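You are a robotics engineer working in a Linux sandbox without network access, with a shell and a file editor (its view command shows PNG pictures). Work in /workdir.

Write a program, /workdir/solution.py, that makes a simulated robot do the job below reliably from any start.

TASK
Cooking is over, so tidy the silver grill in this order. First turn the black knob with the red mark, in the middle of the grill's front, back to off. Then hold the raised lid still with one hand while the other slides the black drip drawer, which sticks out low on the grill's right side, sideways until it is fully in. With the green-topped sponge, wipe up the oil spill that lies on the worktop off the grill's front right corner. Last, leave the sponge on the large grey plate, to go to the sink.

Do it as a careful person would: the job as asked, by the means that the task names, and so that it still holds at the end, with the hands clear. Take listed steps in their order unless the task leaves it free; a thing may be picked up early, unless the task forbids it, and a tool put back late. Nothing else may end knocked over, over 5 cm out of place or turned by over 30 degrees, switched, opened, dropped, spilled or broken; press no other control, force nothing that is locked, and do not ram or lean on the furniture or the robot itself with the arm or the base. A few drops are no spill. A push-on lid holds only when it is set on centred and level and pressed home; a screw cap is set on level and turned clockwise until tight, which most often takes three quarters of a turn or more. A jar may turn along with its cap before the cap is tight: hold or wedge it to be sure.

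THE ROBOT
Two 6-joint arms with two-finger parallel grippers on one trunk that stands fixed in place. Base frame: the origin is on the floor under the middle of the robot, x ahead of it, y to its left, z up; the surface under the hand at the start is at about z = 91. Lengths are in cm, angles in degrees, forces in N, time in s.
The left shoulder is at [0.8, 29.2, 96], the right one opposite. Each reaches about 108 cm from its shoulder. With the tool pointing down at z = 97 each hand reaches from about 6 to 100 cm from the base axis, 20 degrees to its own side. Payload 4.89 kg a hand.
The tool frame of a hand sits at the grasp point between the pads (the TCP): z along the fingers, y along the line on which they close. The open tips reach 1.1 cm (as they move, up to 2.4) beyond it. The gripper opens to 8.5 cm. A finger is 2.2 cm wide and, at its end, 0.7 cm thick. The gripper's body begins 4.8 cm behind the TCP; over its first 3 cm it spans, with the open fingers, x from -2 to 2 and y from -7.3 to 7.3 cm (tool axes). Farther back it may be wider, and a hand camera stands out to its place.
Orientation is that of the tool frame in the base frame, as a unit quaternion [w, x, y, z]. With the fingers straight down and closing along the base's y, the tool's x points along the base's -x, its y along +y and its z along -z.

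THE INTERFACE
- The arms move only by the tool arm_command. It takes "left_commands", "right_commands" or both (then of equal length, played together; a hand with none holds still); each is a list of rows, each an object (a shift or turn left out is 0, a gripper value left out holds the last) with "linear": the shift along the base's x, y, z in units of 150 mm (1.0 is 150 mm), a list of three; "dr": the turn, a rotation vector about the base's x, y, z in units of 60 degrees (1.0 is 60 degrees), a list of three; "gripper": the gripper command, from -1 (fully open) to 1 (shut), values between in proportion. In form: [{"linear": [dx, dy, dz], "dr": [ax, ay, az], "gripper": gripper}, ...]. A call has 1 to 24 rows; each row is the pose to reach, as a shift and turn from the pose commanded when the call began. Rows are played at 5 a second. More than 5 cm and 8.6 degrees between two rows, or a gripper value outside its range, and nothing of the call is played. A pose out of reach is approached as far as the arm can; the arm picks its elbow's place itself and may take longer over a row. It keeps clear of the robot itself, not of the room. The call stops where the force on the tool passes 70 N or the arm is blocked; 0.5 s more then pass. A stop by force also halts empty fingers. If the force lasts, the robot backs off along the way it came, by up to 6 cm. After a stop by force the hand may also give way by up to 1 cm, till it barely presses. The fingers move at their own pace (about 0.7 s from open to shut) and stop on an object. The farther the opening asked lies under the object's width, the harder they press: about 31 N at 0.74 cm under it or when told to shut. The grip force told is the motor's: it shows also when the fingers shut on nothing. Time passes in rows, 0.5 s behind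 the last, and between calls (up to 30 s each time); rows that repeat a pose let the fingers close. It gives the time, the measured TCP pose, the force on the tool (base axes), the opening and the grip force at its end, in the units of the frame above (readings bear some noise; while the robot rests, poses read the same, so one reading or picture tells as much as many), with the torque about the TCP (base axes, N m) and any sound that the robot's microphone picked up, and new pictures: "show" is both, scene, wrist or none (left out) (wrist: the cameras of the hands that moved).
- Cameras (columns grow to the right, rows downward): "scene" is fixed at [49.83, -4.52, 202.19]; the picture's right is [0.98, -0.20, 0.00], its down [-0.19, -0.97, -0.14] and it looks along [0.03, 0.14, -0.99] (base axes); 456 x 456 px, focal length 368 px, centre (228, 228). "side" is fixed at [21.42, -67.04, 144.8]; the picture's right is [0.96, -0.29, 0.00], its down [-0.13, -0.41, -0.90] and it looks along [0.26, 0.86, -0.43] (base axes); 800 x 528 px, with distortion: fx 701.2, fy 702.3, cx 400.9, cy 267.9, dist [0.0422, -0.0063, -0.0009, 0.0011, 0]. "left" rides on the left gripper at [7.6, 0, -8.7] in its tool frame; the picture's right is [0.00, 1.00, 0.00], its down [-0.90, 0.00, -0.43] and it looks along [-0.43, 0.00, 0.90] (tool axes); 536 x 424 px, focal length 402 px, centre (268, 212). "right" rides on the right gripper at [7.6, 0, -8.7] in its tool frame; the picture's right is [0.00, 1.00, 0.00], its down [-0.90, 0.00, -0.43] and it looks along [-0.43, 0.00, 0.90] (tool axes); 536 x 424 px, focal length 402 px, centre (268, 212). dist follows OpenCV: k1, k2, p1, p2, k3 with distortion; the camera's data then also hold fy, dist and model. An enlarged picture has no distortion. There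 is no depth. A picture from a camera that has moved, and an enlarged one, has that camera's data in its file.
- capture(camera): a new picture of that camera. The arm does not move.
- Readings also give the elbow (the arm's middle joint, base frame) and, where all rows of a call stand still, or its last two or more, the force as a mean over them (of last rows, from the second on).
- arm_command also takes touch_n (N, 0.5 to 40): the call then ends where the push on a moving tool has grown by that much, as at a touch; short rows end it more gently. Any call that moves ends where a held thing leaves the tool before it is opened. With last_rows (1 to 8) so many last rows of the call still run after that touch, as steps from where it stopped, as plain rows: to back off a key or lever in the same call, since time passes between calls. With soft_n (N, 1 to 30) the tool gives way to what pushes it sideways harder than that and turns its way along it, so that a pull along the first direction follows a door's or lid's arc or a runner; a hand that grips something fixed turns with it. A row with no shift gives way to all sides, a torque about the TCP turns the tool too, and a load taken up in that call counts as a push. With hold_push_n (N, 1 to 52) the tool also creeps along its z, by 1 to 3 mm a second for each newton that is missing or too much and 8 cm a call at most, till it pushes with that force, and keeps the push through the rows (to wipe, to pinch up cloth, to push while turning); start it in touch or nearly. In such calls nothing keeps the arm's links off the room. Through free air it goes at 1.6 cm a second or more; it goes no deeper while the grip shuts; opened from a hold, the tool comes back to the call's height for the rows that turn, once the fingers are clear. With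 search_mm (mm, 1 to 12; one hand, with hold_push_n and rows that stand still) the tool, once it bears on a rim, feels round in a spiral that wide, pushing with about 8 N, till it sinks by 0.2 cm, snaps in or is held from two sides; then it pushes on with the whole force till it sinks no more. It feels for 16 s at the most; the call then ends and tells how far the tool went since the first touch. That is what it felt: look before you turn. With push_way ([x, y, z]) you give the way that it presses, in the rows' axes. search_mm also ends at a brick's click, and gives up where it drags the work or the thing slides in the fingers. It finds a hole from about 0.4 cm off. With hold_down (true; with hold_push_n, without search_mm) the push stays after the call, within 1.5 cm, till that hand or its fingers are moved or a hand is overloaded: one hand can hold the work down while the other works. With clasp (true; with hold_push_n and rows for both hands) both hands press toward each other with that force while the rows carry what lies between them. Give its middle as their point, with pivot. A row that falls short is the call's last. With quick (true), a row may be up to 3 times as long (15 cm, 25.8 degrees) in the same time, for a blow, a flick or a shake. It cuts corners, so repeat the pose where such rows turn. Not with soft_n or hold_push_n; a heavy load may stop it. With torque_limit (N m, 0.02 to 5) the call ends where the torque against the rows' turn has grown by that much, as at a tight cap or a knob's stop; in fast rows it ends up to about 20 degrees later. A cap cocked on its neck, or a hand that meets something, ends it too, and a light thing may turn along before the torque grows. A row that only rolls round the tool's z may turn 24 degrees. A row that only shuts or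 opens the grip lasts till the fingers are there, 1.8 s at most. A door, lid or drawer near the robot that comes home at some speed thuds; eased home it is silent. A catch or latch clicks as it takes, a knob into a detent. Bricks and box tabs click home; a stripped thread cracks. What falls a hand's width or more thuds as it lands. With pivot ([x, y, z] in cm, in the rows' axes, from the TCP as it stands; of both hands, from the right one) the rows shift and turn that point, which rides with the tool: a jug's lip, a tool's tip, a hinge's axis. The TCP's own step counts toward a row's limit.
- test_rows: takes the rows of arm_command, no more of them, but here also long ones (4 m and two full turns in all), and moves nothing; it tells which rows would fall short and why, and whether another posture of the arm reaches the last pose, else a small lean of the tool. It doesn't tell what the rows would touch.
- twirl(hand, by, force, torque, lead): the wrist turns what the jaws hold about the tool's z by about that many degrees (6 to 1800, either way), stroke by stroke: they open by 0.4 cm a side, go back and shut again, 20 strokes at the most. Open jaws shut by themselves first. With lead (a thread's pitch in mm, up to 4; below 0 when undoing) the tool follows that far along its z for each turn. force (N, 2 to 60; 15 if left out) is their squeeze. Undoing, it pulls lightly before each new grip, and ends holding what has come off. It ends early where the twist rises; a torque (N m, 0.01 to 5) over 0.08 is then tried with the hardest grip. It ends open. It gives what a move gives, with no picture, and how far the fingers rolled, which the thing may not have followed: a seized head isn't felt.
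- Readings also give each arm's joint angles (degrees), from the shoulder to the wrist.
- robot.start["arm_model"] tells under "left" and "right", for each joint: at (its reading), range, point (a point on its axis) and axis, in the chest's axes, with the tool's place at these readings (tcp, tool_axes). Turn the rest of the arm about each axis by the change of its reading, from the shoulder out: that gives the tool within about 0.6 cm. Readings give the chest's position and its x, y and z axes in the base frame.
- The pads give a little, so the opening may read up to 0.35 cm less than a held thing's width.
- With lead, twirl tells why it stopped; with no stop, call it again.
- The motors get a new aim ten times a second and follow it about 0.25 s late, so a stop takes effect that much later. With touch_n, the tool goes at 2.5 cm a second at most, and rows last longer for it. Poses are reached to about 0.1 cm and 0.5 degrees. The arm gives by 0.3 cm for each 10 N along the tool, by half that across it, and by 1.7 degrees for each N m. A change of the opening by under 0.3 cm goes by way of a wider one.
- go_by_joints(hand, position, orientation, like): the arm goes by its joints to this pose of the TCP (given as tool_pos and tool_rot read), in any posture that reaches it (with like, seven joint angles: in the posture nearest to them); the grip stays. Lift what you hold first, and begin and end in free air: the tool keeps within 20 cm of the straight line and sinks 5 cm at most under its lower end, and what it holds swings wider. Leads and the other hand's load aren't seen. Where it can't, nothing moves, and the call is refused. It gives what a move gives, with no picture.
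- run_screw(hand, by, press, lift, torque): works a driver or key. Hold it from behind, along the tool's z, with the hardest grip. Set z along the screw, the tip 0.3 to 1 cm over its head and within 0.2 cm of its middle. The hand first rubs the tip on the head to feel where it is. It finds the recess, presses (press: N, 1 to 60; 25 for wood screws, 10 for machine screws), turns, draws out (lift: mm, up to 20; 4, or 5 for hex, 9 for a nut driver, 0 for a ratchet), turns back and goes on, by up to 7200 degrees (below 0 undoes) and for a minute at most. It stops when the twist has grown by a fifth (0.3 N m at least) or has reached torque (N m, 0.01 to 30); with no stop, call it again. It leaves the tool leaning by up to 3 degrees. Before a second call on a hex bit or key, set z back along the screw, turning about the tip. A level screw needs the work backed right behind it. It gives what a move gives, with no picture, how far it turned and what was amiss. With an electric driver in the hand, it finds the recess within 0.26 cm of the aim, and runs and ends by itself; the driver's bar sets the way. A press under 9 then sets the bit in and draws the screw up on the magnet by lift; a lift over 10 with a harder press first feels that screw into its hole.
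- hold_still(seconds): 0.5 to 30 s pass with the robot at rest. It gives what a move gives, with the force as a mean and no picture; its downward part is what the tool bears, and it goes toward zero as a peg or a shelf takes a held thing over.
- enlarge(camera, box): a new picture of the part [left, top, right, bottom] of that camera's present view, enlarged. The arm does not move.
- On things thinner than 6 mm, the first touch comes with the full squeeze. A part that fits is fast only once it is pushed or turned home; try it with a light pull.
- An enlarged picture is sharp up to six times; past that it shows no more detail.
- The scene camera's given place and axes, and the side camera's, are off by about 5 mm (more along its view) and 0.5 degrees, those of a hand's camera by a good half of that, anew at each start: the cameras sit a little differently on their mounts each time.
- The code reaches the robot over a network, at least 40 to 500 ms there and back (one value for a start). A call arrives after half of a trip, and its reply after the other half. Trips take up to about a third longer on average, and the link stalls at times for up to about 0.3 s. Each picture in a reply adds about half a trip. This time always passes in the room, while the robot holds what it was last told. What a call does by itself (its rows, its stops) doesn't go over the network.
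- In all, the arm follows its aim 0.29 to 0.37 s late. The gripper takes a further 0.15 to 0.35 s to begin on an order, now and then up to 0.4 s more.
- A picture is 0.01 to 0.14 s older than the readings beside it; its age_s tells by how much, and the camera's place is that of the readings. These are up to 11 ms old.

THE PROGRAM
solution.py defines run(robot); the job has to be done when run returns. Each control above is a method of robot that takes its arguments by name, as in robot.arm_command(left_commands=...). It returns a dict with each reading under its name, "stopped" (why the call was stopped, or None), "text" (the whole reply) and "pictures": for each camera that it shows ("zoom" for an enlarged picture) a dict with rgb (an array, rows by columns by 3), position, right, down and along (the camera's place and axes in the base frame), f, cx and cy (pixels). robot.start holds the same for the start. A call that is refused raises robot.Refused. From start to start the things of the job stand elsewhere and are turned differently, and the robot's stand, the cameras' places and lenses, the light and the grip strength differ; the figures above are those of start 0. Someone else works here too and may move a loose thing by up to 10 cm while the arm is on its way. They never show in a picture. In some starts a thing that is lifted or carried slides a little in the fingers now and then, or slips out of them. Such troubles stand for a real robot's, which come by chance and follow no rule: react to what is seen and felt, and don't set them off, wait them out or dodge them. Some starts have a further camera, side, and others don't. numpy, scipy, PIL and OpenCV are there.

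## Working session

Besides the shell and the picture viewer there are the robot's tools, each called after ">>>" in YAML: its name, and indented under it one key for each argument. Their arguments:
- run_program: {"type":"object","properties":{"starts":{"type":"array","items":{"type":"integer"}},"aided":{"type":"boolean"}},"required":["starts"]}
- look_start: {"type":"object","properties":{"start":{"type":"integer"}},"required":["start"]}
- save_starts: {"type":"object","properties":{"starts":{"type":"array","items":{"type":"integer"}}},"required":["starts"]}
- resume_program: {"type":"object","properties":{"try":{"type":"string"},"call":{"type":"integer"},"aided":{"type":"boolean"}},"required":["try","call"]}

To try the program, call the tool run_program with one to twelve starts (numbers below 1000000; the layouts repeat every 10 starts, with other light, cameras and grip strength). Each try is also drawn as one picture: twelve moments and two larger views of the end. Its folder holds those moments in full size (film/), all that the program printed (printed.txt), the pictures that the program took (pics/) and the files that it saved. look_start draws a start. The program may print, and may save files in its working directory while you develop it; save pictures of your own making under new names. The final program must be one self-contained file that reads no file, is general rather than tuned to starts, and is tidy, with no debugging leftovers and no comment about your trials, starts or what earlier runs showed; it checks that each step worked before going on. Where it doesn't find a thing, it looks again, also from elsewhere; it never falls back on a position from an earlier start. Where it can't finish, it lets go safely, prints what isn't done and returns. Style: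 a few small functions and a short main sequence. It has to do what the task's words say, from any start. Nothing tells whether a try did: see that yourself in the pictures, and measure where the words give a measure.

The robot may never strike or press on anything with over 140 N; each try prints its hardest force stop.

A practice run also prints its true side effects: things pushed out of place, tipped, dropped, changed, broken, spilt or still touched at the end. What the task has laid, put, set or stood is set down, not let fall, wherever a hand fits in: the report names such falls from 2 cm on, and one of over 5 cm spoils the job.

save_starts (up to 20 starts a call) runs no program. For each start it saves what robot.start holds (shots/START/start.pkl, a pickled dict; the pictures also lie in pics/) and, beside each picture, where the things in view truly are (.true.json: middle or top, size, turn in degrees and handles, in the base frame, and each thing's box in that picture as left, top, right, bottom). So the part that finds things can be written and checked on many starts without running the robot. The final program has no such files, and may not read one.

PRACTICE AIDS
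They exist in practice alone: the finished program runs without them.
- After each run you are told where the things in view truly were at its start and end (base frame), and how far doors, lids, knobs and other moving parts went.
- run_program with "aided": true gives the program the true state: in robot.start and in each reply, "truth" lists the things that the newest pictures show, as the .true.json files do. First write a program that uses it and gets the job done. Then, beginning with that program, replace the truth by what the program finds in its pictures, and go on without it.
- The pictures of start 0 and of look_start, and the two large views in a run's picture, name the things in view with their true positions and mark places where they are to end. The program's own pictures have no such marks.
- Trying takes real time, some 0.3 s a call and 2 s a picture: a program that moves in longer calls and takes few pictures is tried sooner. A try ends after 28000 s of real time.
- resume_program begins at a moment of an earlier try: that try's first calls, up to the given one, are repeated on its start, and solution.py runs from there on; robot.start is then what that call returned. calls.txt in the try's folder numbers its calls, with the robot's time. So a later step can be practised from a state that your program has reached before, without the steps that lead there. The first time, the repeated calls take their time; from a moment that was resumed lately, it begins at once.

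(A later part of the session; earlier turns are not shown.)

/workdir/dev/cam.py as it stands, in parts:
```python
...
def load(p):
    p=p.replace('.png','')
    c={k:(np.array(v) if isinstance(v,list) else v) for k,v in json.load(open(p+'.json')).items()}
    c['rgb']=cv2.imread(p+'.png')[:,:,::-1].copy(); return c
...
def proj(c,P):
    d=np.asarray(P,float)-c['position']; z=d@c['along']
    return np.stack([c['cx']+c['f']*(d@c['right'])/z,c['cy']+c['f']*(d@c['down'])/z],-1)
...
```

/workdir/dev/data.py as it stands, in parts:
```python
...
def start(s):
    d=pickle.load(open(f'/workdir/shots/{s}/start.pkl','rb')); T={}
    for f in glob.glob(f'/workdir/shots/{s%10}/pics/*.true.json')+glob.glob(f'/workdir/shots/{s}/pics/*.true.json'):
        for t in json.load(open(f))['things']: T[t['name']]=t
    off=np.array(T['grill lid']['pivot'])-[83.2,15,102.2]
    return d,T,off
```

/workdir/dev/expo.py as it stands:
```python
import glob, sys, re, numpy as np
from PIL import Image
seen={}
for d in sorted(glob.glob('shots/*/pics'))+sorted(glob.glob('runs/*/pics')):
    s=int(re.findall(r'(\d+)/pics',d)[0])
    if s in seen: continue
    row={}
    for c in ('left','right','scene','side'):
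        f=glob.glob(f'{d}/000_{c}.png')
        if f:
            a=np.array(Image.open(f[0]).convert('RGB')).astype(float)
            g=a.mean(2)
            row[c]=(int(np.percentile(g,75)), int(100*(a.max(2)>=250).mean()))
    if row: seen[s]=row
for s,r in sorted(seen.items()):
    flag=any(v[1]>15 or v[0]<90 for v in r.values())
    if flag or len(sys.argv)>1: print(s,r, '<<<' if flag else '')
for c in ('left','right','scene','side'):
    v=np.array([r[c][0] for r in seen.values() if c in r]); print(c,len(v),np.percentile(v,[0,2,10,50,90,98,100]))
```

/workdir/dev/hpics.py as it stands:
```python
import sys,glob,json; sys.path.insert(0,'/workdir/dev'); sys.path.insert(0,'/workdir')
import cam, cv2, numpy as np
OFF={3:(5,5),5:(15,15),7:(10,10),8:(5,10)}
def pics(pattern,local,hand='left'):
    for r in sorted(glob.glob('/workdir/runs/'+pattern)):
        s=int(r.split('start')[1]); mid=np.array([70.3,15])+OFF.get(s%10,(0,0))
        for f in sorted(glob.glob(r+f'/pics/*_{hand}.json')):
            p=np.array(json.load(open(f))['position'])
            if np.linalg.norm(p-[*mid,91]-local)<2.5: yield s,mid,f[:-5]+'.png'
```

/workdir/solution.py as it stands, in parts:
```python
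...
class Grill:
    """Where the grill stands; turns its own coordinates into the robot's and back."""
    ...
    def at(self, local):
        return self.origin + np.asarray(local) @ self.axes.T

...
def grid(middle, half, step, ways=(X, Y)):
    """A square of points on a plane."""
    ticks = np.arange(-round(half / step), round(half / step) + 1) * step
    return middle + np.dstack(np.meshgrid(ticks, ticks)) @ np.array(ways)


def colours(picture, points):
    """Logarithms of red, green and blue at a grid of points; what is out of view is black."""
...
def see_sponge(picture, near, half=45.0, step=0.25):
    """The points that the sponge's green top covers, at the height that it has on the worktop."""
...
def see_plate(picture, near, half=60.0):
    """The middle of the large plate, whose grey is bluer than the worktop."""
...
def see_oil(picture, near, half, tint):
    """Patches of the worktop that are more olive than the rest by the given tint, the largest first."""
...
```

>>> save_starts:
  starts: [80,81,82,83,84,85,86,87,88,89,90,91,92,93,94,95,96,97,98,99]

```text
shots/80: start.pkl, pics/000_scene.true.json, pics/000_right.true.json, pics/000_left.true.json, pics/000_side.true.json
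shots/81: start.pkl, pics/000_scene.true.json, pics/000_right.true.json, pics/000_left.true.json, pics/000_side.true.json
shots/82: start.pkl, pics/000_scene.true.json, pics/000_right.true.json, pics/000_left.true.json, pics/000_side.true.json
shots/83: start.pkl, pics/000_scene.true.json, pics/000_right.true.json, pics/000_left.true.json, pics/000_side.true.json
shots/84: start.pkl, pics/000_scene.true.json, pics/000_right.true.json, pics/000_left.true.json, pics/000_side.true.json
shots/85: start.pkl, pics/000_scene.true.json, pics/000_right.true.json, pics/000_left.true.json, pics/000_side.true.json
shots/86: start.pkl, pics/000_scene.true.json, pics/000_right.true.json, pics/000_left.true.json, pics/000_side.true.json
shots/87: start.pkl, pics/000_scene.true.json, pics/000_right.true.json, pics/000_left.true.json, pics/000_side.true.json
shots/88: start.pkl, pics/000_scene.true.json, pics/000_right.true.json, pics/000_left.true.json, pics/000_side.true.json
shots/89: start.pkl, pics/000_scene.true.json, pics/000_right.true.json, pics/000_left.true.json, pics/000_side.true.json
shots/90: start.pkl, pics/000_scene.true.json, pics/000_right.true.json, pics/000_left.true.json, pics/000_side.true.json
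shots/91: start.pkl, pics/000_scene.true.json, pics/000_right.true.json, pics/000_left.true.json, pics/000_side.true.json
shots/92: start.pkl, pics/000_scene.true.json, pics/000_right.true.json, pics/000_left.true.json, pics/000_side.true.json
shots/93: start.pkl, pics/000_scene.true.json, pics/000_right.true.json, pics/000_left.true.json, pics/000_side.true.json
shots/94: start.pkl, pics/000_scene.true.json, pics/000_right.true.json, pics/000_left.true.json, pics/000_side.true.json
shots/95: start.pkl, pics/000_scene.true.json, pics/000_right.true.json, pics/000_left.true.json, pics/000_side.true.json
shots/96: start.pkl, pics/000_scene.true.json, pics/000_right.true.json, pics/000_left.true.json, pics/000_side.true.json
shots/97: start.pkl, pics/000_scene.true.json, pics/000_right.true.json, pics/000_left.true.json, pics/000_side.true.json
shots/98: start.pkl, pics/000_scene.true.json, pics/000_right.true.json, pics/000_left.true.json, pics/000_side.true.json
shots/99: start.pkl, pics/000_scene.true.json, pics/000_right.true.json, pics/000_left.true.json, pics/000_side.true.json
```

>>> save_starts:
  starts: [100,101,102,103,104,105,106,107,108,109,110,111,112,113,114,115,116,117,118,3304]

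```text
shots/100: start.pkl, pics/000_scene.true.json, pics/000_right.true.json, pics/000_left.true.json, pics/000_side.true.json
shots/101: start.pkl, pics/000_scene.true.json, pics/000_right.true.json, pics/000_left.true.json, pics/000_side.true.json
shots/102: start.pkl, pics/000_scene.true.json, pics/000_right.true.json, pics/000_left.true.json, pics/000_side.true.json
shots/103: start.pkl, pics/000_scene.true.json, pics/000_right.true.json, pics/000_left.true.json, pics/000_side.true.json
shots/104: start.pkl, pics/000_scene.true.json, pics/000_right.true.json, pics/000_left.true.json, pics/000_side.true.json
shots/105: start.pkl, pics/000_scene.true.json, pics/000_right.true.json, pics/000_left.true.json, pics/000_side.true.json
shots/106: start.pkl, pics/000_scene.true.json, pics/000_right.true.json, pics/000_left.true.json, pics/000_side.true.json
shots/107: start.pkl, pics/000_scene.true.json, pics/000_right.true.json, pics/000_left.true.json, pics/000_side.true.json
shots/108: start.pkl, pics/000_scene.true.json, pics/000_right.true.json, pics/000_left.true.json, pics/000_side.true.json
shots/109: start.pkl, pics/000_scene.true.json, pics/000_right.true.json, pics/000_left.true.json, pics/000_side.true.json
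shots/110: start.pkl, pics/000_scene.true.json, pics/000_right.true.json, pics/000_left.true.json, pics/000_side.true.json
shots/111: start.pkl, pics/000_scene.true.json, pics/000_right.true.json, pics/000_left.true.json, pics/000_side.true.json
shots/112: start.pkl, pics/000_scene.true.json, pics/000_right.true.json, pics/000_left.true.json, pics/000_side.true.json
shots/113: start.pkl, pics/000_scene.true.json, pics/000_right.true.json, pics/000_left.true.json, pics/000_side.true.json
shots/114: start.pkl, pics/000_scene.true.json, pics/000_right.true.json, pics/000_left.true.json, pics/000_side.true.json
shots/115: start.pkl, pics/000_scene.true.json, pics/000_right.true.json, pics/000_left.true.json, pics/000_side.true.json
shots/116: start.pkl, pics/000_scene.true.json, pics/000_right.true.json, pics/000_left.true.json, pics/000_side.true.json
shots/117: start.pkl, pics/000_scene.true.json, pics/000_right.true.json, pics/000_left.true.json, pics/000_side.true.json
shots/118: start.pkl, pics/000_scene.true.json, pics/000_right.true.json, pics/000_left.true.json, pics/000_side.true.json
shots/3304: start.pkl, pics/000_scene.true.json, pics/000_right.true.json, pics/000_left.true.json, pics/000_side.true.json
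```

```bash
cd /workdir; python3 dev/expo.py
```

```text
19 {'left': (218, 22), 'right': (189, 0), 'scene': (177, 4), 'side': (155, 0)} <<<
98 {'left': (185, 2), 'right': (172, 0), 'scene': (179, 2), 'side': (247, 32)} <<<
3304 {'left': (255, 76), 'right': (149, 0), 'scene': (175, 3), 'side': (155, 0)} <<<
left 131 [126.  133.6 146.  167.  185.  202.  255. ]
right 131 [112.  126.2 140.  160.  180.  197.8 213. ]
scene 131 [121.  138.8 147.  162.  179.  192.8 202. ]
side 131 [ 96.  120.2 138.  155.  177.  189.6 247. ]
```

```bash
cd /workdir; cat dev/cam.py dev/data.py dev/resid.py; cat > /tmp/px.py <<'E'
import numpy as np
from PIL import Image
for f,boxes in (('107_left',[(250,190,280,220),(310,190,325,205),(225,170,240,185),(400,300,420,320),(205,165,215,175)]),('144_left',[(260,150,300,200),(320,90,345,115),(200,100,208,200)])):
    a=np.array(Image.open(f'runs/018_start3304/pics/{f}.png').convert('RGB')).astype(float)
    for l,t,r,b in boxes:
        p=a[t:b,l:r].reshape(-1,3); L=np.log(p+10)
        print(f,p.mean(0).round(),p.std(0).round(1),np.percentile(L[:,1]-L[:,0],[5,50,95]).round(2),np.percentile(L[:,1]-L[:,2],[5,50,95]).round(2))
E
python3 /tmp/px.py; grep -h -E '^(plate|handle|knob [0-9]|lamp|oil|SHORT|TROUBLE|drawer|pose)|thud' runs/018_start7745/dbg.txt; echo; grep -c thud runs/018_*/dbg.txt; grep -h -E '^(SHORT|drawer|handle)' runs/018_*/dbg.txt
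```

```text
import json,numpy as np,cv2
np.set_printoptions(precision=2,suppress=True,linewidth=200)
def load(p):
    p=p.replace('.png','')
    c={k:(np.array(v) if isinstance(v,list) else v) for k,v in json.load(open(p+'.json')).items()}
    c['rgb']=cv2.imread(p+'.png')[:,:,::-1].copy(); return c
def ray(c,u,v):
    d=c['along']+c['right']*(u-c['cx'])/c['f']+c['down']*(v-c['cy'])/c['f']; return d/np.linalg.norm(d)
def tri(*obs):
    A=np.zeros((3,3));b=np.zeros(3)
    for c,u,v in obs:
        d=ray(c,u,v);P=np.eye(3)-np.outer(d,d);A+=P;b+=P@c['position']
    return np.linalg.solve(A,b)
def onplane(c,u,v,ax,val):
    d=ray(c,u,v); return c['position']+d*(val-c['position'][ax])/d[ax]
def proj(c,P):
    d=np.asarray(P,float)-c['position']; z=d@c['along']
    return np.stack([c['cx']+c['f']*(d@c['right'])/z,c['cy']+c['f']*(d@c['down'])/z],-1)
def rect(c,z,x0,x1,y0,y1,s=10):
    X,Y=np.meshgrid(np.arange(x1,x0,-1/s),np.arange(y1,y0,-1/s),indexing='ij')
    uv=proj(c,np.stack([X,Y,np.full_like(X,z)],-1)).astype(np.float32)-0.5
    return cv2.remap(c['rgb'],uv[...,0],uv[...,1],cv2.INTER_LINEAR)
import pickle,json,glob,numpy as np
np.set_printoptions(precision=2,suppress=True,linewidth=200)
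def start(s):
    d=pickle.load(open(f'/workdir/shots/{s}/start.pkl','rb')); T={}
    for f in glob.glob(f'/workdir/shots/{s%10}/pics/*.true.json')+glob.glob(f'/workdir/shots/{s}/pics/*.true.json'):
        for t in json.load(open(f))['things']: T[t['name']]=t
    off=np.array(T['grill lid']['pivot'])-[83.2,15,102.2]
    return d,T,off
import sys; sys.path.insert(0,'/workdir/dev')
from hpics import *
import solution as S
cols=[]
for r in sorted(glob.glob('/workdir/runs/'+sys.argv[1])):
    s=int(r.split('start')[1]); off=np.array(OFF.get(s%10,(0,0))); sp=np.array([*(np.array([57.6,-18.8])+off),91])
    C=[]
    for f in sorted(glob.glob(r+'/pics/*_right.json'))[1:]:
        c=cam.load(f[:-5]); uv=cam.proj(c,sp)
        if np.hypot(uv[0]-268,uv[1]-212)<50: C.append(c)
    ims=[]
    for c in (C[0],C[-1]):
        im=cam.rect(c,91,sp[0]-15,sp[0]+15,sp[1]-12,sp[1]+12,10).astype(np.float32)
        L=np.log(cv2.GaussianBlur(im,(0,0),1.5)+10); t=L[...,1]-L[...,2]; t-=np.median(t)
        ims+=[im.astype(np.uint8)]
    ims.append(np.repeat(np.clip(128-t*1500,0,255).astype(np.uint8)[...,None],3,2))
    im=np.vstack(ims[1:] if len(sys.argv)>2 else ims).copy(); cv2.putText(im,str(s),(4,16),0,.6,(255,0,0),2); cols.append(im)
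while len(cols)%6: cols.append(cols[0]*0)
cv2.imwrite('/workdir/pics/a.png',np.vstack([np.hstack(cols[i:i+6]) for i in range(0,len(cols),6)])[:,:,::-1])
107_left [217. 253. 192.] [9.5 2.4 8.4] [0.08 0.15 0.21] [0.2  0.27 0.32]
107_left [235. 253. 207.] [13.4  2.6 15.1] [0.   0.08 0.17] [0.07 0.21 0.27]
107_left [227. 244. 187.] [28.8 27.6 37.9] [0.   0.07 0.18] [0.15 0.22 0.65]
107_left [245. 242. 238.] [27.  33.9 42.7] [-0.14  0.    0.  ] [-0.   0.   0.2]
107_left [254. 254. 248.] [ 1.   1.1 10.1] [-0.  0.  0.] [-0.    0.    0.12]
144_left [204. 254. 182.] [9.6 1.5 8.4] [0.13 0.21 0.28] [0.25 0.32 0.39]
144_left [232. 254. 199.] [8.3 1.3 6.6] [0.04 0.09 0.14] [0.19 0.23 0.28]
144_left [252. 244. 187.] [15.8 12.4 13. ] [-0.07 -0.03  0.  ] [0.24 0.25 0.26]
knob 1.87 119 [71.32 30.15 95.88] 73.23
lamp 204
knob 0.84 84 [71.33 30.16 95.93] 0.97
lamp 2
handle 0.42 -0.01 20.4 [109.05  30.   131.16]
drawer True -0.11 [-1.  -2.5 -0.8] [85.64  9.81 94.12]
oil [(32.6, [72.4, -4.1])]
plate 0.82 [47.18 47.4  93.4 ]
pose [53.24 18.91 94.08 41.57  0.46 -0.41] 0.01
pose [53.31 19.12 94.29 41.56 -0.42  0.  ] 0.01
oil []
plate 0.78 [47.18 47.8  93.4 ]
plate 0.82 [46.78 47.4  93.4 ]

runs/018_start1230/dbg.txt:0
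runs/018_start148/dbg.txt:0
runs/018_start20456/dbg.txt:0
runs/018_start3304/dbg.txt:1
runs/018_start369/dbg.txt:0
runs/018_start4571/dbg.txt:0
runs/018_start51238/dbg.txt:0
runs/018_start615/dbg.txt:1
runs/018_start7745/dbg.txt:0
runs/018_start782/dbg.txt:0
runs/018_start877/dbg.txt:0
runs/018_start9913/dbg.txt:0
handle 0.54 0.04 17.8 [ 92.8   14.92 131.62]
drawer True -0.02 [-1.3 -2.5 -0.9] [70.76 -5.18 94.12]
handle 0.48 0.13 21.7 [ 99.58  24.88 130.91]
drawer True 0.03 [ 1.3 -1.8 -0.4] [75.5   4.82 94.14]
handle 0.45 0.02 20.4 [ 94.1   14.82 131.16]
drawer True 0.11 [ 0.6 -2.3 -0.5] [70.61 -5.05 93.9 ]
handle 0.37 0.03 19.0 [ 93.81  15.   131.42]
drawer True -0.09 [ 0.9 -2.2 -0.1] [71.17 -5.17 94.1 ]
handle 0.47 0.07 20.7 [ 94.17  15.02 131.11]
drawer True -0.1 [ 1.1 -2.5 -0.4] [70.62 -5.16 94.03]
handle 0.54 0.04 20.0 [ 93.89  14.92 131.24]
drawer True -0.02 [ 1.2 -3.  -1.2] [70.6  -5.18 94.12]
handle 0.4 0.05 20.0 [ 98.84  24.98 131.24]
drawer True -0.02 [ 0.3 -2.8 -1.5] [75.71  4.87 94.08]
handle 0.4 0.03 18.8 [108.21  29.98 131.45]
drawer True -0.03 [-0.6 -2.6 -1.6] [85.64  9.86 94.07]
handle 0.42 -0.01 20.4 [109.05  30.   131.16]
drawer True -0.11 [-1.  -2.5 -0.8] [85.64  9.81 94.12]
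handle 0.37 0.01 19.2 [ 93.46  14.67 131.38]
drawer True 0.08 [ 1.  -2.2  0.1] [70.54 -5.13 94.01]
handle 0.42 0.0 19.3 [103.51  25.1  131.36]
drawer True -0.12 [-1.3 -2.5 -0.9] [80.77  4.85 94.04]
handle 0.48 0.01 20.6 [ 99.    20.   131.12]
drawer True 0.02 [-0.6 -2.  -1.3] [75.6  -0.11 94.  ]
```

```bash
cd /workdir; grep -B3 -A2 thud runs/018_start615/dbg.txt; awk '$2=="right" && $1>125 && $1<175' runs/018_start615/trace.txt | cut -c1-90; echo;  awk '$2=="right" && $1>135 && $1<160' runs/018_start3304/trace.txt | cut -c1-90; diff <(cut -d' ' -f2- runs/018_start7745/calls.txt | cut -c1-30 | sed 's/[0-9.]//g') <(cut -d' ' -f2- runs/018_start615/calls.txt| cut -c1-30| sed 's/[0-9.]//g') | head -20
```

```text
grip left 5.0 4.97 0.1 [ 0.1  0.9 -0.5] [ 75.81  29.79 126.27]
grip left 0 2.2 21.8 [-1.   1.3 -0.1] [107.    29.77 131.73]
grip right 0 0.0 16.1 [ 0.3 -0.4 -0.2] [ 40.07 -33.99 138.  ]
   t 158.7 right [85.64  9.86 94.07] [-0.6 -2.6 -1.6] ['heard: thud', 'touch']
drawer True -0.03 [-0.6 -2.6 -1.6] [85.64  9.86 94.07]
grip right 8.5 8.51 0.0 [-0.3 -1.1  0.4] [ 39.9  -34.14 137.82]
143.0 right [ 85.69  -1.96 108.98] [-0.3 -0.2  0. ] 0.0 15.8 [15.2, 37.6, 0.0, 67.5, 148.5
144.8 right [85.57 -2.32 98.99] [0.7 0.  1. ] 0.0 15.4 [14.8, 42.4, 0.0, 75.1, 161.2, 79.1
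147.9 right [85.6  -2.04 94.21] [ 0.2  0.6 -0.6] 0.0 16.0 [15.1, 46.0, 0.0, 76.8, 166.9, 7
153.8 right [85.59  9.14 94.07] [-0.3  0.  -0.5] 0.0 15.9 [23.3, 53.2, 0.0, 62.6, 160.3, 8
158.7 right [85.64  9.86 94.07] [-0.6 -2.6 -1.6] 0.0 16.0 [23.8, 53.8, 0.0, 61.5, 159.8, 8
160.7 right [85.62  6.89 94.06] [-0.3 -0.2 -0.2] 0.0 16.1 [21.7, 51.6, 0.0, 65.9, 161.9, 8
162.9 right [ 85.55  -2.13 109.17] [ 0.  -0.5  1. ] 0.0 15.8 [15.0, 37.2, 0.0, 68.3, 149.3
167.2 right [ 39.89 -34.14 137.83] [-0.1 -0.7  0.4] 0.0 16.4 [-9.7, -11.8, 0.0, 63.3, 51.8

138.5 right [ 71.05 -17.   109.23] [ 0.1 -0.5  0.5] 0.0 24.5 [3.5, 11.9, 0.0, 105.2, 158.9
140.3 right [ 71.17 -17.21  98.97] [-0.4 -0.3  0. ] 0.0 24.2 [3.0, 20.2, 0.0, 112.1, 173.9
143.5 right [ 71.05 -17.08  94.02] [0.6 0.7 0.5] 0.0 24.2 [3.2, 25.4, 0.0, 114.2, 181.1, 7
149.3 right [71.15 -5.85 94.02] [-0.1 -1.5 -2.7] 0.0 24.1 [15.2, 30.4, 0.0, 105.8, 179.8, 
153.9 right [71.17 -5.17 94.1 ] [ 0.9 -2.2 -0.1] 0.0 23.9 [15.9, 30.8, 0.0, 105.1, 179.7, 
155.9 right [71.15 -8.11 94.18] [-0.1  0.6  0.8] 0.0 24.2 [13.0, 29.2, 0.0, 107.6, 180.2, 
158.1 right [ 71.08 -17.03 108.97] [ 0.4  0.2 -0.2] 0.0 24.1 [3.3, 12.2, 0.0, 105.1, 158.6
35d34
<  s arm_command
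54,56d52
<  s test_rows
<  s test_rows
<  s arm_command
```

```bash
cd /workdir; cat dev/faults.py dev/hpics.py; cat > dev/gain.py <<'E'
import sys; sys.path[:0]=['/workdir/dev','/workdir']
import glob,numpy as np,cam
from hpics import OFF
import solution as S
S.dbg=lambda *a:None
def G(c,g):
    c=dict(c); c['rgb']=np.clip(c['rgb'].astype(np.float32)*g+(np.random.randn(*c['rgb'].shape)*1.0 if g<1 else 0),0,255).astype(np.uint8); return c
gains=[.3,.5,1,1.2,1.3,1.4,1.5,1.7,2,2.6,3.3]
mode=sys.argv[1]
print(gains)
for r in sorted(glob.glob('/workdir/runs/018_*'))+sorted(glob.glob('/workdir/runs/014_*')):
    s=int(r.split('start')[1]); off=np.array([*OFF.get(s%10,(0,0)),0])
    if s==3304: continue
    R=[cam.load(f[:-5]) for f in sorted(glob.glob(r+'/pics/*_right.json'))[1:] if 'true' not in f]
    L=[cam.load(f[:-5]) for f in sorted(glob.glob(r+'/pics/*_left.json'))[1:] if 'true' not in f]
    grill=S.Grill(np.array([70.3,15,0])+off,0)
    out=[]
    for g in gains:
        if mode=='oil':
            near=grill.at([-13.45,-30.1,0]); p=G(R[1],g)
            f=S.see_oil(p,near,22,0.2); f2=S.see_oil(G(R[4],g),np.array([57.6,-18.8,91])+off,12,0.1)
            out.append('%2d%%:%2d/%d'%(100*np.mean(p['rgb']>250,axis=(0,1)).max(),len(f[0])*.04 if f else 0,sum(map(len,f2))*.04+.99))
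        if mode=='plate':
            near=grill.at([-33,15,0]); a=S.see_plate(R[2],near); b=S.see_plate(G(R[2],g),near)
            out.append('%2d%%:'%(100*np.mean(G(R[2],g)['rgb']>250,axis=(0,1)).max())+(' -- ' if b is None else '%4.1f'%np.linalg.norm(a-b)))
    print('%5d'%s,' '.join(out))
E
python3 dev/gain.py oil; python3 dev/gain.py plate
```

```text
_SP = [(43.0, 6.4), (34.2, 1.5), (34.4, 2.2), (45.0, 5.7), (39.4, 2.4), (53.5, 18.9), (36.7, 1.8), (47.1, 12.6), (51.6, 18.0), (45.2, 8.3)]
_run, _carry, _move = run, carry_sponge, Arm.move
F = {}


def _drop(arm):
    arm.grip(OPEN); arm.move_to_height(WORKTOP + 13); arm.grip(SPONGE_SQUEEZE); arm.picture()
    dbg('FAULT dropped', arm.position); print('FAULT dropped at', arm.position.round(1))


def carry_sponge(arm, grill, target, closing=None):
    kind, val = F.get('f', (None, 0))
    if kind == 'rim' and np.linalg.norm(target[:2] - F['plate'][:2]) < 4:
        F.pop('f')
        way = (arm.position - F['plate']) * [1, 1, 0]; way /= np.linalg.norm(way)
        _carry(arm, grill, F['plate'] + val[0] * way, turn('Z', val[1]) @ arm.axes[:, 1]); _drop(arm)
    if kind == 'lift':
        F.pop('f'); arm.move_to_height(CARRY_HEIGHT); _drop(arm)
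    if kind == 'at':
        F.pop('f'); _carry(arm, grill, grill.at([*val[:2], 0]), downward(val[2])[:, 1]); _drop(arm)
    return _carry(arm, grill, target, closing)


def _mv(self, position, axes=None, step=4.0, **o):
    kind, val = F.get('f', (None, 0))
    if kind == 'off' and o.get('touch_n') and self.hand == 'left' and self.width > 8 and position[2] < 96:
        F.pop('f'); position = position + axes @ val; print('FAULT offset', val); dbg('FAULT offset')
    if kind == 'wipe' and 'hold_push_n' in o:
        F.pop('f'); _move(self, self.position + val * (position - self.position), axes, step, **o); _drop(self)
        return False
    return _move(self, position, axes, step, **o)


Arm.move = _mv


def run(robot):
    T = {t['name']: np.array(t['centre']) for t in robot.start['truth']}
    lay = int(np.argmin(np.linalg.norm(np.array(_SP) - T['sponge'][:2], axis=1)))
    F['plate'] = T['dinner plate']
    F['f'] = SCEN[lay]
    print(lay, F['f'])
    Job.turn_knob_off = lambda self: None
    _run(robot)
import sys,glob,json; sys.path.insert(0,'/workdir/dev'); sys.path.insert(0,'/workdir')
import cam, cv2, numpy as np
OFF={3:(5,5),5:(15,15),7:(10,10),8:(5,10)}
def pics(pattern,local,hand='left'):
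    for r in sorted(glob.glob('/workdir/runs/'+pattern)):
        s=int(r.split('start')[1]); mid=np.array([70.3,15])+OFF.get(s%10,(0,0))
        for f in sorted(glob.glob(r+f'/pics/*_{hand}.json')):
            p=np.array(json.load(open(f))['position'])
            if np.linalg.norm(p-[*mid,91]-local)<2.5: yield s,mid,f[:-5]+'.png'
[0.3, 0.5, 1, 1.2, 1.3, 1.4, 1.5, 1.7, 2, 2.6, 3.3]
 1230  0%:29/0  0%:32/0  0%:34/0  0%:34/0  7%:34/0 22%:34/0 31%: 0/0 45%: 0/0 63%:38/3 70%:11/0 73%: 3/0
  148  0%:23/6  0%:31/7  0%:34/6  0%:35/6  2%:35/6  7%:35/5 20%:35/5 47%: 0/5 54%: 0/6 65%:39/2 70%:14/0
20456  0%:26/0  0%:31/0  0%:35/0  0%:35/0  1%:35/0 13%:35/0 35%:14/0 47%: 0/0 57%: 0/42 70%:39/69 73%: 3/0
  369  0%:26/0  0%:33/0  0%:36/0  0%:36/0  6%:37/0 23%:35/0 33%: 0/0 39%: 0/0 54%: 7/3 69%:158/0 72%: 2/0
 4571  0%:26/0  0%:31/0  0%:35/0  0%:36/0  0%:35/0  0%:36/0  0%:36/0  4%:36/0 46%: 0/0 64%: 1/66 70%:34/55
51238  0%:32/5  0%:34/3  2%:35/1 17%:36/1 34%:37/1 47%:39/1 50%:38/1 54%:34/1 61%: 0/0 69%: 0/0 72%: 2/0
  615  0%:23/0  0%:28/0  0%:32/0  0%:32/0  2%:32/0 10%:31/0 25%:26/0 44%: 0/0 60%: 3/61 65%:28/7 70%: 0/0
 7745  0%:27/0  0%:29/0  0%:32/0  7%:33/0 18%:31/0 33%: 0/0 48%: 0/0 57%: 0/44 62%:36/57 67%: 7/0 71%: 7/0
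  782  0%:29/0  0%:33/0  0%:36/0  0%:36/0  1%:36/0 14%:36/0 34%:16/0 47%: 0/0 58%:30/4 71%:15/37 75%: 1/0
  877  0%:28/0  0%:31/0  0%:35/0  0%:36/0  1%:36/0  3%:36/0 11%:35/0 40%: 0/0 56%: 0/61 65%:35/31 69%: 0/0
 9913  0%:31/0  0%:36/0  2%:39/0 19%:39/0 39%: 3/0 58%: 0/0 60%: 0/0 65%: 0/54 68%:45/82 73%:21/0 76%:40/0
   10  0%:26/14  0%:31/39  0%:34/0  0%:34/0  0%:34/0  0%:34/0  0%:34/0 19%:35/0 39%:41/1 63%:33/3 69%: 0/4
   11  0%:27/0  0%:33/0  0%:35/0  0%:36/0  0%:36/0  3%:36/0 16%:36/0 44%: 0/0 54%: 0/23 70%:36/62 74%: 1/0
   20  0%:23/0  0%:30/0  0%:34/0  0%:34/0  0%:35/0  0%:35/0  4%:35/0 21%:30/0 41%: 0/0 63%:41/0 70%:29/0
   21  0%:27/0  0%:31/0  0%:35/0  0%:35/0  0%:35/0 17%:33/0 36%: 1/0 46%: 0/0 60%: 0/24 68%:23/16 72%: 0/0
   22  0%:30/0  0%:33/0  0%:35/0  3%:36/0 16%:36/0 39%: 0/0 47%: 0/0 55%: 0/0 67%:40/77 73%:15/0 76%:10/0
   23  0%:26/0  0%:31/0  0%:34/0  5%:34/0 10%:34/0 19%:33/0 33%:27/0 58%: 0/0 65%: 0/98 69%:36/25 73%:10/0
   24  0%:23/0  0%:30/0  0%:34/0  0%:35/0  0%:35/0  1%:35/0  5%:35/0 37%: 3/0 50%: 0/0 68%:41/85 72%:26/0
   25  0%:25/0  0%:29/0  0%:32/0  2%:32/0  7%:31/0 20%:30/0 34%: 0/0 52%: 0/0 61%:33/107 66%:26/29 71%: 1/0
   26  0%:28/0  0%:32/0  0%:36/0 15%:36/0 36%: 2/0 45%: 0/0 50%: 0/0 58%: 0/24 68%:40/70 73%: 2/0 76%:23/0
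   27  0%:31/0  0%:33/0  0%:35/0 10%:35/0 26%:36/0 39%: 0/0 53%: 0/22 62%: 0/50 66%:36/35 70%: 5/0 73%: 1/0
   28  0%:26/0  0%:30/0  0%:34/0  2%:34/0  9%:33/0 26%:34/0 45%: 0/0 52%: 0/0 59%: 2/0 68%:35/0 72%: 4/0
   29  0%:30/0  0%:35/0  0%:37/1  0%:38/1  5%:38/1 17%:38/1 30%: 2/0 42%: 0/0 56%: 7/1 71%:31/1 73%: 0/1
[0.3, 0.5, 1, 1.2, 1.3, 1.4, 1.5, 1.7, 2, 2.6, 3.3]
 1230  0%: 0.0  0%: 0.0  0%: 0.0  6%: 0.0 11%: 0.4 20%: 0.4 24%: --  36%: --  55%: --  69%: --  75%: -- 
  148  0%: 0.4  0%: 0.4  0%: 0.0  3%: 0.0  6%: 0.0 11%: 0.4 27%: 0.4 35%: 0.4 50%: --  70%: 0.4 75%: -- 
20456  0%: 0.0  0%: 0.0  0%: 0.0  2%: 0.0  5%: 0.0 15%: 0.0 23%: 0.4 28%: 0.6 40%: --  63%: 0.4 73%: -- 
  369  0%: 0.4  0%: 0.4  1%: 0.0  7%: 0.4 18%: --  22%: --  25%: --  34%: --  53%: --  70%: 0.4 75%: -- 
 4571  0%: 0.0  0%: 0.0  0%: 0.0  0%: 0.0  0%: 0.0  0%: 0.0  1%: 0.0 15%: 0.4 25%: 0.6 41%: --  62%: -- 
51238  0%: 0.0  0%: 0.0  1%: 0.0  8%: 0.0 24%: 0.0 29%: 0.4 32%: 0.4 40%: --  56%: --  73%: --  78%: -- 
  615  0%: 0.0  0%: 0.0  0%: 0.0  5%: 0.4 13%: 0.8 23%: 0.8 35%: 0.9 46%: 0.9 61%: 0.4 77%: 0.4 81%: -- 
 7745  0%: 0.0  0%: 0.0  2%: 0.0 12%: 0.4 23%: 0.6 37%: 0.6 43%: 0.6 55%: 0.6 72%: 0.4 78%: --  81%: -- 
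  782  0%: 0.0  0%: 0.0  0%: 0.0  1%: 0.0  4%: 0.0  7%: 0.4 17%: 0.6 27%: 0.6 36%: 0.6 62%: --  72%: -- 
  877  0%: 0.0  0%: 0.0  0%: 0.0  2%: 0.0  4%: 0.0  9%: 0.6 19%: 0.6 35%: 0.6 45%: 0.6 70%: --  76%: -- 
 9913  0%: 0.0  0%: 0.0  3%: 0.0 21%: 0.4 31%: 0.6 36%: 0.4 42%: --  56%: 0.6 68%: 0.0 73%: 0.0 77%: -- 
   10  0%: 0.0  0%: 0.0  0%: 0.0  0%: 0.0  0%: 0.0  2%: 0.0  4%: 0.0 14%: 0.6 25%: 0.4 46%: --  67%: -- 
   11  0%: 0.0  0%: 0.0  0%: 0.0  1%: 0.0  4%: 0.0  7%: 0.6 12%: 0.6 25%: 0.9 33%: --  61%: --  71%: -- 
   20  0%: 0.0  0%: 0.0  0%: 0.0  0%: 0.0  3%: 0.0  6%: 0.4  7%: 0.6 20%: --  31%: --  60%: --  70%: -- 
   21  0%: 0.0  0%: 0.0  0%: 0.0 10%: 0.0 18%: 0.4 22%: 0.6 28%: 0.8 33%: 0.8 41%: --  68%: --  75%: -- 
   22  0%: 0.0  0%: 0.0  0%: 0.0  4%: 0.4  8%: 0.6 18%: 0.6 24%: 0.9 34%: --  54%: --  69%: --  75%: -- 
   23  0%: 0.4  0%: 0.0  0%: 0.0  6%: 0.4 12%: 0.4 23%: 0.8 32%: 0.8 42%: 0.8 57%: 0.4 71%: 0.4 76%: -- 
   24  0%: 0.0  0%: 0.0  0%: 0.0  1%: 0.0  3%: 0.0  6%: 0.4 18%: 0.4 25%: --  39%: --  65%: 0.4 71%: 0.4
   25  0%: 0.0  0%: 0.0  0%: 0.0  1%: 0.0  3%: 0.4  7%: 0.4 15%: 0.6 35%: 0.6 48%: 0.9 73%: 0.6 78%: 0.0
   26  0%: 0.0  0%: 0.0  6%: 0.0 25%: 0.4 29%: --  35%: --  45%: --  60%: 0.0 68%: 0.4 75%: --  82%: -- 
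   27  0%: 0.0  0%: 0.0  0%: 0.0  8%: 0.4 15%: 0.6 28%: 0.6 36%: 0.6 48%: --  65%: --  76%: --  80%: -- 
   28  0%: 0.0  0%: 0.0  0%: 0.0  8%: 0.4 25%: 0.4 29%: 0.9 32%: 0.9 42%: --  60%: 0.6 72%: 0.4 77%: -- 
   29  0%: 0.0  0%: 0.0  0%: 0.0  5%: 0.4  7%: 0.6 17%: 0.6 23%: --  30%: --  50%: --  68%: 0.6 74%: -- 
```

```bash
cd /workdir; grep -H '^oil' runs/018_start148/dbg.txt runs/018_start51238/dbg.txt runs/014_start29/dbg.txt; cat > /tmp/r.py <<'E'
import sys; sys.path[:0]=['/workdir/dev','/workdir']
import glob,numpy as np,cam,cv2
from hpics import OFF
import solution as S
S.dbg=print
ims=[]
for r in ('018_start148','018_start51238','014_start29'):
    s=int(r.split('start')[1]); off=np.array([*OFF.get(s%10,(0,0)),0])
    F=[f for f in sorted(glob.glob('runs/'+r+'/pics/*_right.json'))[1:] if 'true' not in f]
    c=cam.load(F[4][:-5]); print(F[4])
    f=S.see_oil(c,np.array([57.6,-18.8,91])+off,12,0.1)
    im=c['rgb'].copy()
    for p in f:
        for u,v in cam.proj(c,p): im[int(v),int(u)]=(255,0,255)
    ims.append(np.vstack([c['rgb'],im]))
cv2.imwrite('pics/a.png',np.hstack(ims)[:,:,::-1])
E
python3 /tmp/r.py
```

```text
runs/018_start148/dbg.txt:oil [(35.2, [62.9, -9.0])]
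runs/018_start148/dbg.txt:oil [(34.2, [62.9, -8.9])]
runs/018_start148/dbg.txt:oil []
runs/018_start51238/dbg.txt:oil [(35.8, [63.0, -9.0])]
runs/018_start51238/dbg.txt:oil [(36.8, [63.1, -8.9])]
runs/018_start51238/dbg.txt:oil []
runs/014_start29/dbg.txt:oil [(37.7, [58.1, -19.2])]
runs/014_start29/dbg.txt:oil [(38.6, [58.1, -19.2])]
runs/014_start29/dbg.txt:oil []
runs/018_start148/pics/121_right.json
oil [(5.4, [60.9, -10.0])]
runs/018_start51238/pics/123_right.json
oil [(0.5, [61.5, -10.6])]
runs/014_start29/pics/148_right.json
oil [(0.2, [45.7, -10.6])]
```

View /workdir/pics/a.png

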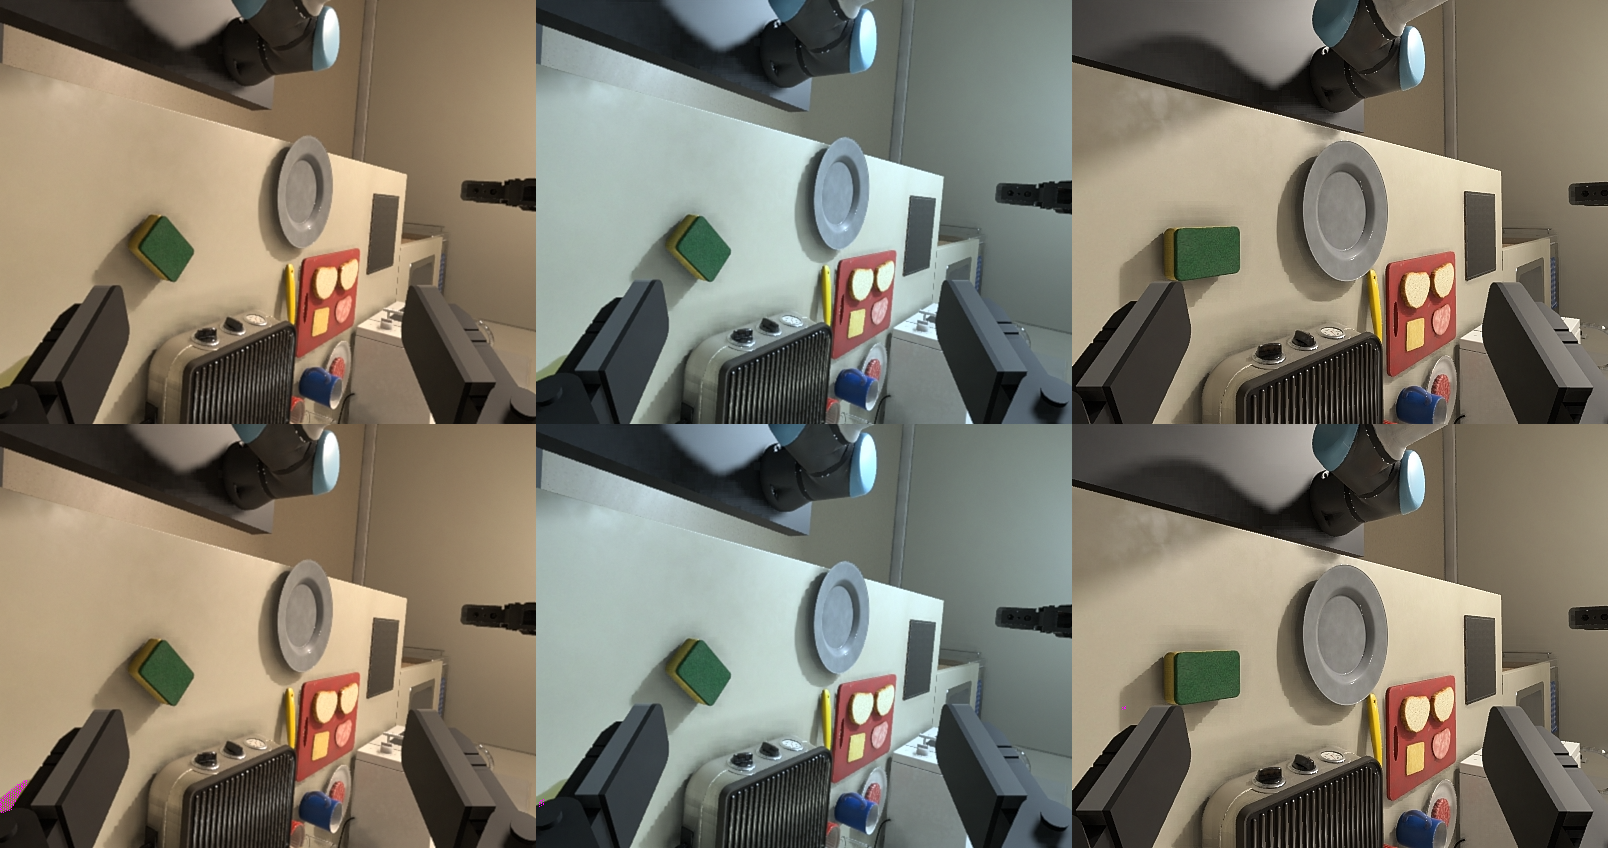

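```bash
cd /workdir; cat > dev/tints.py <<'E'
import sys; sys.path[:0]=['/workdir/dev','/workdir']
import glob,numpy as np,cam,cv2
from hpics import OFF
from data import start
import solution as S
S.dbg=lambda *a:None
rows=[]
for s in range(119):
    d,T,off=start(s); sp=np.array(T['sponge']['centre'])
    for c in ('left','right','scene'):
        p={k:(np.array(v) if isinstance(v,list) else v) for k,v in d['pictures'][c].items()}
        patch=S.see_sponge(p,sp,20)
        if patch is None or len(patch)*.0625<52: continue
        r,g,b=S.colours(p,S.grid([*sp[:2],S.SPONGE_TOP],1.8,0.1))
        R,G,B=S.colours(p,S.grid([*sp[:2],S.SPONGE_TOP],20,0.25)); lit=G>np.percentile(G,80)-.5
        rows.append([s,np.percentile(g-r,5),np.percentile(g-b,5),np.median((G-R)[lit]),np.median((G-B)[lit])])
a=np.array(rows); print(len(a))
for n,v in (('g-r',a[:,1]),('g-b',a[:,2]),('W g-r',a[:,3]),('W g-b',a[:,4]),('rel g-r',a[:,1]-a[:,3]),('rel g-b',a[:,2]-a[:,4])): print(n,np.percentile(v,[0,1,5,50,95,99,100]),v.std().round(3),a[v.argmin(),0])
for r in sorted(glob.glob('/workdir/runs/01[48]_*')):
    s=int(r.split('start')[1]); off=np.array(OFF.get(s%10,(0,0))); sp=np.array([*(np.array([57.9,-18.9])+off),91])
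    C=[]
    for f in sorted(glob.glob(r+'/pics/*_right.json'))[1:]:
        c=cam.load(f[:-5]); uv=cam.proj(c,sp)
        if np.hypot(uv[0]-268,uv[1]-212)<12: C.append(c)
    if C: print(s,next((t for t in np.arange(.1,0,-.01).round(2) if S.see_oil(C[-1],sp,12,t)),0),end='; ')
E
python3 dev/tints.py
```

```text
327
g-r [-0.13  0.11  0.29  0.34  0.4   0.42  0.43] 0.05 66.0
g-b [0.27 0.3  0.32 0.37 0.41 0.42 0.45] 0.027 60.0
W g-r [-0.14 -0.13 -0.12 -0.08 -0.03 -0.    0.01] 0.027 92.0
W g-b [0.08 0.09 0.11 0.16 0.2  0.21 0.24] 0.026 60.0
rel g-r [-0.04  0.19  0.39  0.42  0.43  0.44  0.44] 0.041 66.0
rel g-b [0.16 0.19 0.2  0.21 0.22 0.22 0.22] 0.007 56.0
10 0.02; 11 0.02; 20 0.03; 21 0.02; 22 0.03; 23 0.03; 24 0.02; 25 0.03; 26 0.02; 27 0.04; 28 0.02; 29 0.02; 1230 0.03; 148 0.02; 20456 0.02; 369 0.02; 4571 0.02; 51238 0.03; 615 0.03; 7745 0.03; 782 0.02; 877 0.02; 9913 0.03; 
```

```bash
cd /workdir; cat > /tmp/c.py <<'E'
import sys; sys.path[:0]=['/workdir/dev','/workdir']
import glob,numpy as np,cam,cv2
import solution as S
for r in sorted(glob.glob('/workdir/runs/018_*')):
    out=[]
    for h in ('left','right'):
      F=sorted(glob.glob(r+f'/pics/*_{h}.json'))
      for f in (F[0],F[-2]):
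        c=cam.load(f[:-5])
        R,G,B=S.colours(c,S.grid([45,5,91],20,0.25)); lit=G>np.percentile(G,80)-.5
        out.append('%5.2f %5.2f %3d|'%(np.median((G-R)[lit]),np.median((G-B)[lit]),np.exp(np.median(G[lit]))-10))
    print(r[-5:],*out)
E
python3 /tmp/c.py; grep -h '^knob [0-9]' runs/018_*/dbg.txt runs/014_*/dbg.txt | awk '{printf "%s/%s ", $2, $3}'; echo; grep -h '^lamp' runs/018_*/dbg.txt runs/014_*/dbg.txt | awk '{printf "%s ", $2}'; echo; grep -h '^plate' runs/018_*/dbg.txt runs/014_*/dbg.txt | awk '{print $2}' | sort | head -5
```

```text
t1230 -0.11  0.16 152| -0.10  0.16 189| -0.05  0.15 189| -0.05  0.15 183|
rt148 -0.07  0.19 170| -0.06  0.18 201| -0.12  0.21 150| -0.12  0.20 155|
20456 -0.12  0.20 154| -0.12  0.19 166| -0.09  0.18 157| -0.09  0.17 153|
t3304  0.00  0.00 254|  0.00  0.00 254| -0.11  0.19 158| -0.10  0.19 159|
rt369 -0.07  0.20 170| -0.07  0.19 198| -0.11  0.23 147| -0.11  0.22 166|
t4571 -0.09  0.19 144| -0.09  0.18 196| -0.10  0.16 113| -0.10  0.15 143|
51238 -0.04  0.12 172| -0.03  0.12 202|  0.08  0.04 198|  0.09  0.03 207|
rt615 -0.08  0.17 157| -0.08  0.16 167| -0.07  0.16 164| -0.06  0.14 156|
t7745 -0.10  0.18 195| -0.10  0.17 187| -0.08  0.16 173| -0.08  0.15 161|
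rt782 -0.02  0.13 163| -0.02  0.13 204| -0.03  0.12 163| -0.03  0.11 165|
rt877 -0.09  0.13 159| -0.09  0.13 195| -0.07  0.11 148| -0.06  0.10 142|
t9913 -0.09  0.18 192| -0.08  0.17 207| -0.12  0.18 185| -0.12  0.17 189|
1.53/160 0.93/141 1.86/111 0.83/83 1.96/127 0.93/126 0.53/87 0.71/104 1.72/122 0.82/95 1.92/139 0.96/134 1.38/156 0.69/74 1.71/131 0.71/93 1.87/119 0.84/84 1.42/152 0.63/60 2.06/104 0.9/127 1.56/124 0.83/95 2.15/106 0.99/112 1.79/118 0.82/101 1.93/103 0.92/91 1.89/126 0.84/116 1.6/123 0.83/76 1.69/122 0.86/74 1.98/112 0.86/105 2.11/125 0.92/110 1.83/135 0.9/123 1.53/137 0.76/94 1.72/120 0.7/77 1.48/147 0.65/87 
180 1 183 1 191 2 0 0 189 3 203 2 181 0 222 0 204 2 208 0 192 2 165 2 204 4 198 1 190 4 206 1 185 1 184 1 203 4 215 6 199 3 204 0 212 0 195 1 
0.64
0.65
0.66
0.66
0.67
```

>>> save_starts:
  starts: [100310,204821,318432,450193,572604,613775,708216,893457,925068,987659,12340,23451,34562,45673,56784,6785,7896,8907,2018,3129]

```text
shots/100310: start.pkl, pics/000_scene.true.json, pics/000_right.true.json, pics/000_left.true.json, pics/000_side.true.json
shots/204821: start.pkl, pics/000_scene.true.json, pics/000_right.true.json, pics/000_left.true.json, pics/000_side.true.json
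shots/318432: start.pkl, pics/000_scene.true.json, pics/000_right.true.json, pics/000_left.true.json, pics/000_side.true.json
shots/450193: start.pkl, pics/000_scene.true.json, pics/000_right.true.json, pics/000_left.true.json, pics/000_side.true.json
shots/572604: start.pkl, pics/000_scene.true.json, pics/000_right.true.json, pics/000_left.true.json, pics/000_side.true.json
shots/613775: start.pkl, pics/000_scene.true.json, pics/000_right.true.json, pics/000_left.true.json, pics/000_side.true.json
shots/708216: start.pkl, pics/000_scene.true.json, pics/000_right.true.json, pics/000_left.true.json, pics/000_side.true.json
shots/893457: start.pkl, pics/000_scene.true.json, pics/000_right.true.json, pics/000_left.true.json, pics/000_side.true.json
shots/925068: start.pkl, pics/000_scene.true.json, pics/000_right.true.json, pics/000_left.true.json, pics/000_side.true.json
shots/987659: start.pkl, pics/000_scene.true.json, pics/000_right.true.json, pics/000_left.true.json, pics/000_side.true.json
shots/12340: start.pkl, pics/000_scene.true.json, pics/000_right.true.json, pics/000_left.true.json, pics/000_side.true.json
shots/23451: start.pkl, pics/000_scene.true.json, pics/000_right.true.json, pics/000_left.true.json, pics/000_side.true.json
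shots/34562: start.pkl, pics/000_scene.true.json, pics/000_right.true.json, pics/000_left.true.json, pics/000_side.true.json
shots/45673: start.pkl, pics/000_scene.true.json, pics/000_right.true.json, pics/000_left.true.json, pics/000_side.true.json
shots/56784: start.pkl, pics/000_scene.true.json, pics/000_right.true.json, pics/000_left.true.json, pics/000_side.true.json
shots/6785: start.pkl, pics/000_scene.true.json, pics/000_right.true.json, pics/000_left.true.json, pics/000_side.true.json
shots/7896: start.pkl, pics/000_scene.true.json, pics/000_right.true.json, pics/000_left.true.json, pics/000_side.true.json
shots/8907: start.pkl, pics/000_scene.true.json, pics/000_right.true.json, pics/000_left.true.json, pics/000_side.true.json
shots/2018: start.pkl, pics/000_scene.true.json, pics/000_right.true.json, pics/000_left.true.json, pics/000_side.true.json
shots/3129: start.pkl, pics/000_scene.true.json, pics/000_right.true.json, pics/000_left.true.json, pics/000_side.true.json
```

>>> save_starts:
  starts: [140310,244821,358432,490193,512604,653775,748216,833457,965068,927659,17340,28451,39562,40673,51784,1785,2896,4907,5018,9129]

```text
shots/140310: start.pkl, pics/000_scene.true.json, pics/000_right.true.json, pics/000_left.true.json, pics/000_side.true.json
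shots/244821: start.pkl, pics/000_scene.true.json, pics/000_right.true.json, pics/000_left.true.json, pics/000_side.true.json
shots/358432: start.pkl, pics/000_scene.true.json, pics/000_right.true.json, pics/000_left.true.json, pics/000_side.true.json
shots/490193: start.pkl, pics/000_scene.true.json, pics/000_right.true.json, pics/000_left.true.json, pics/000_side.true.json
shots/512604: start.pkl, pics/000_scene.true.json, pics/000_right.true.json, pics/000_left.true.json, pics/000_side.true.json
shots/653775: start.pkl, pics/000_scene.true.json, pics/000_right.true.json, pics/000_left.true.json, pics/000_side.true.json
shots/748216: start.pkl, pics/000_scene.true.json, pics/000_right.true.json, pics/000_left.true.json, pics/000_side.true.json
shots/833457: start.pkl, pics/000_scene.true.json, pics/000_right.true.json, pics/000_left.true.json, pics/000_side.true.json
shots/965068: start.pkl, pics/000_scene.true.json, pics/000_right.true.json, pics/000_left.true.json, pics/000_side.true.json
shots/927659: start.pkl, pics/000_scene.true.json, pics/000_right.true.json, pics/000_left.true.json, pics/000_side.true.json
shots/17340: start.pkl, pics/000_scene.true.json, pics/000_right.true.json, pics/000_left.true.json, pics/000_side.true.json
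shots/28451: start.pkl, pics/000_scene.true.json, pics/000_right.true.json, pics/000_left.true.json, pics/000_side.true.json
shots/39562: start.pkl, pics/000_scene.true.json, pics/000_right.true.json, pics/000_left.true.json, pics/000_side.true.json
shots/40673: start.pkl, pics/000_scene.true.json, pics/000_right.true.json, pics/000_left.true.json, pics/000_side.true.json
shots/51784: start.pkl, pics/000_scene.true.json, pics/000_right.true.json, pics/000_left.true.json, pics/000_side.true.json
shots/1785: start.pkl, pics/000_scene.true.json, pics/000_right.true.json, pics/000_left.true.json, pics/000_side.true.json
shots/2896: start.pkl, pics/000_scene.true.json, pics/000_right.true.json, pics/000_left.true.json, pics/000_side.true.json
shots/4907: start.pkl, pics/000_scene.true.json, pics/000_right.true.json, pics/000_left.true.json, pics/000_side.true.json
shots/5018: start.pkl, pics/000_scene.true.json, pics/000_right.true.json, pics/000_left.true.json, pics/000_side.true.json
shots/9129: start.pkl, pics/000_scene.true.json, pics/000_right.true.json, pics/000_left.true.json, pics/000_side.true.json
```

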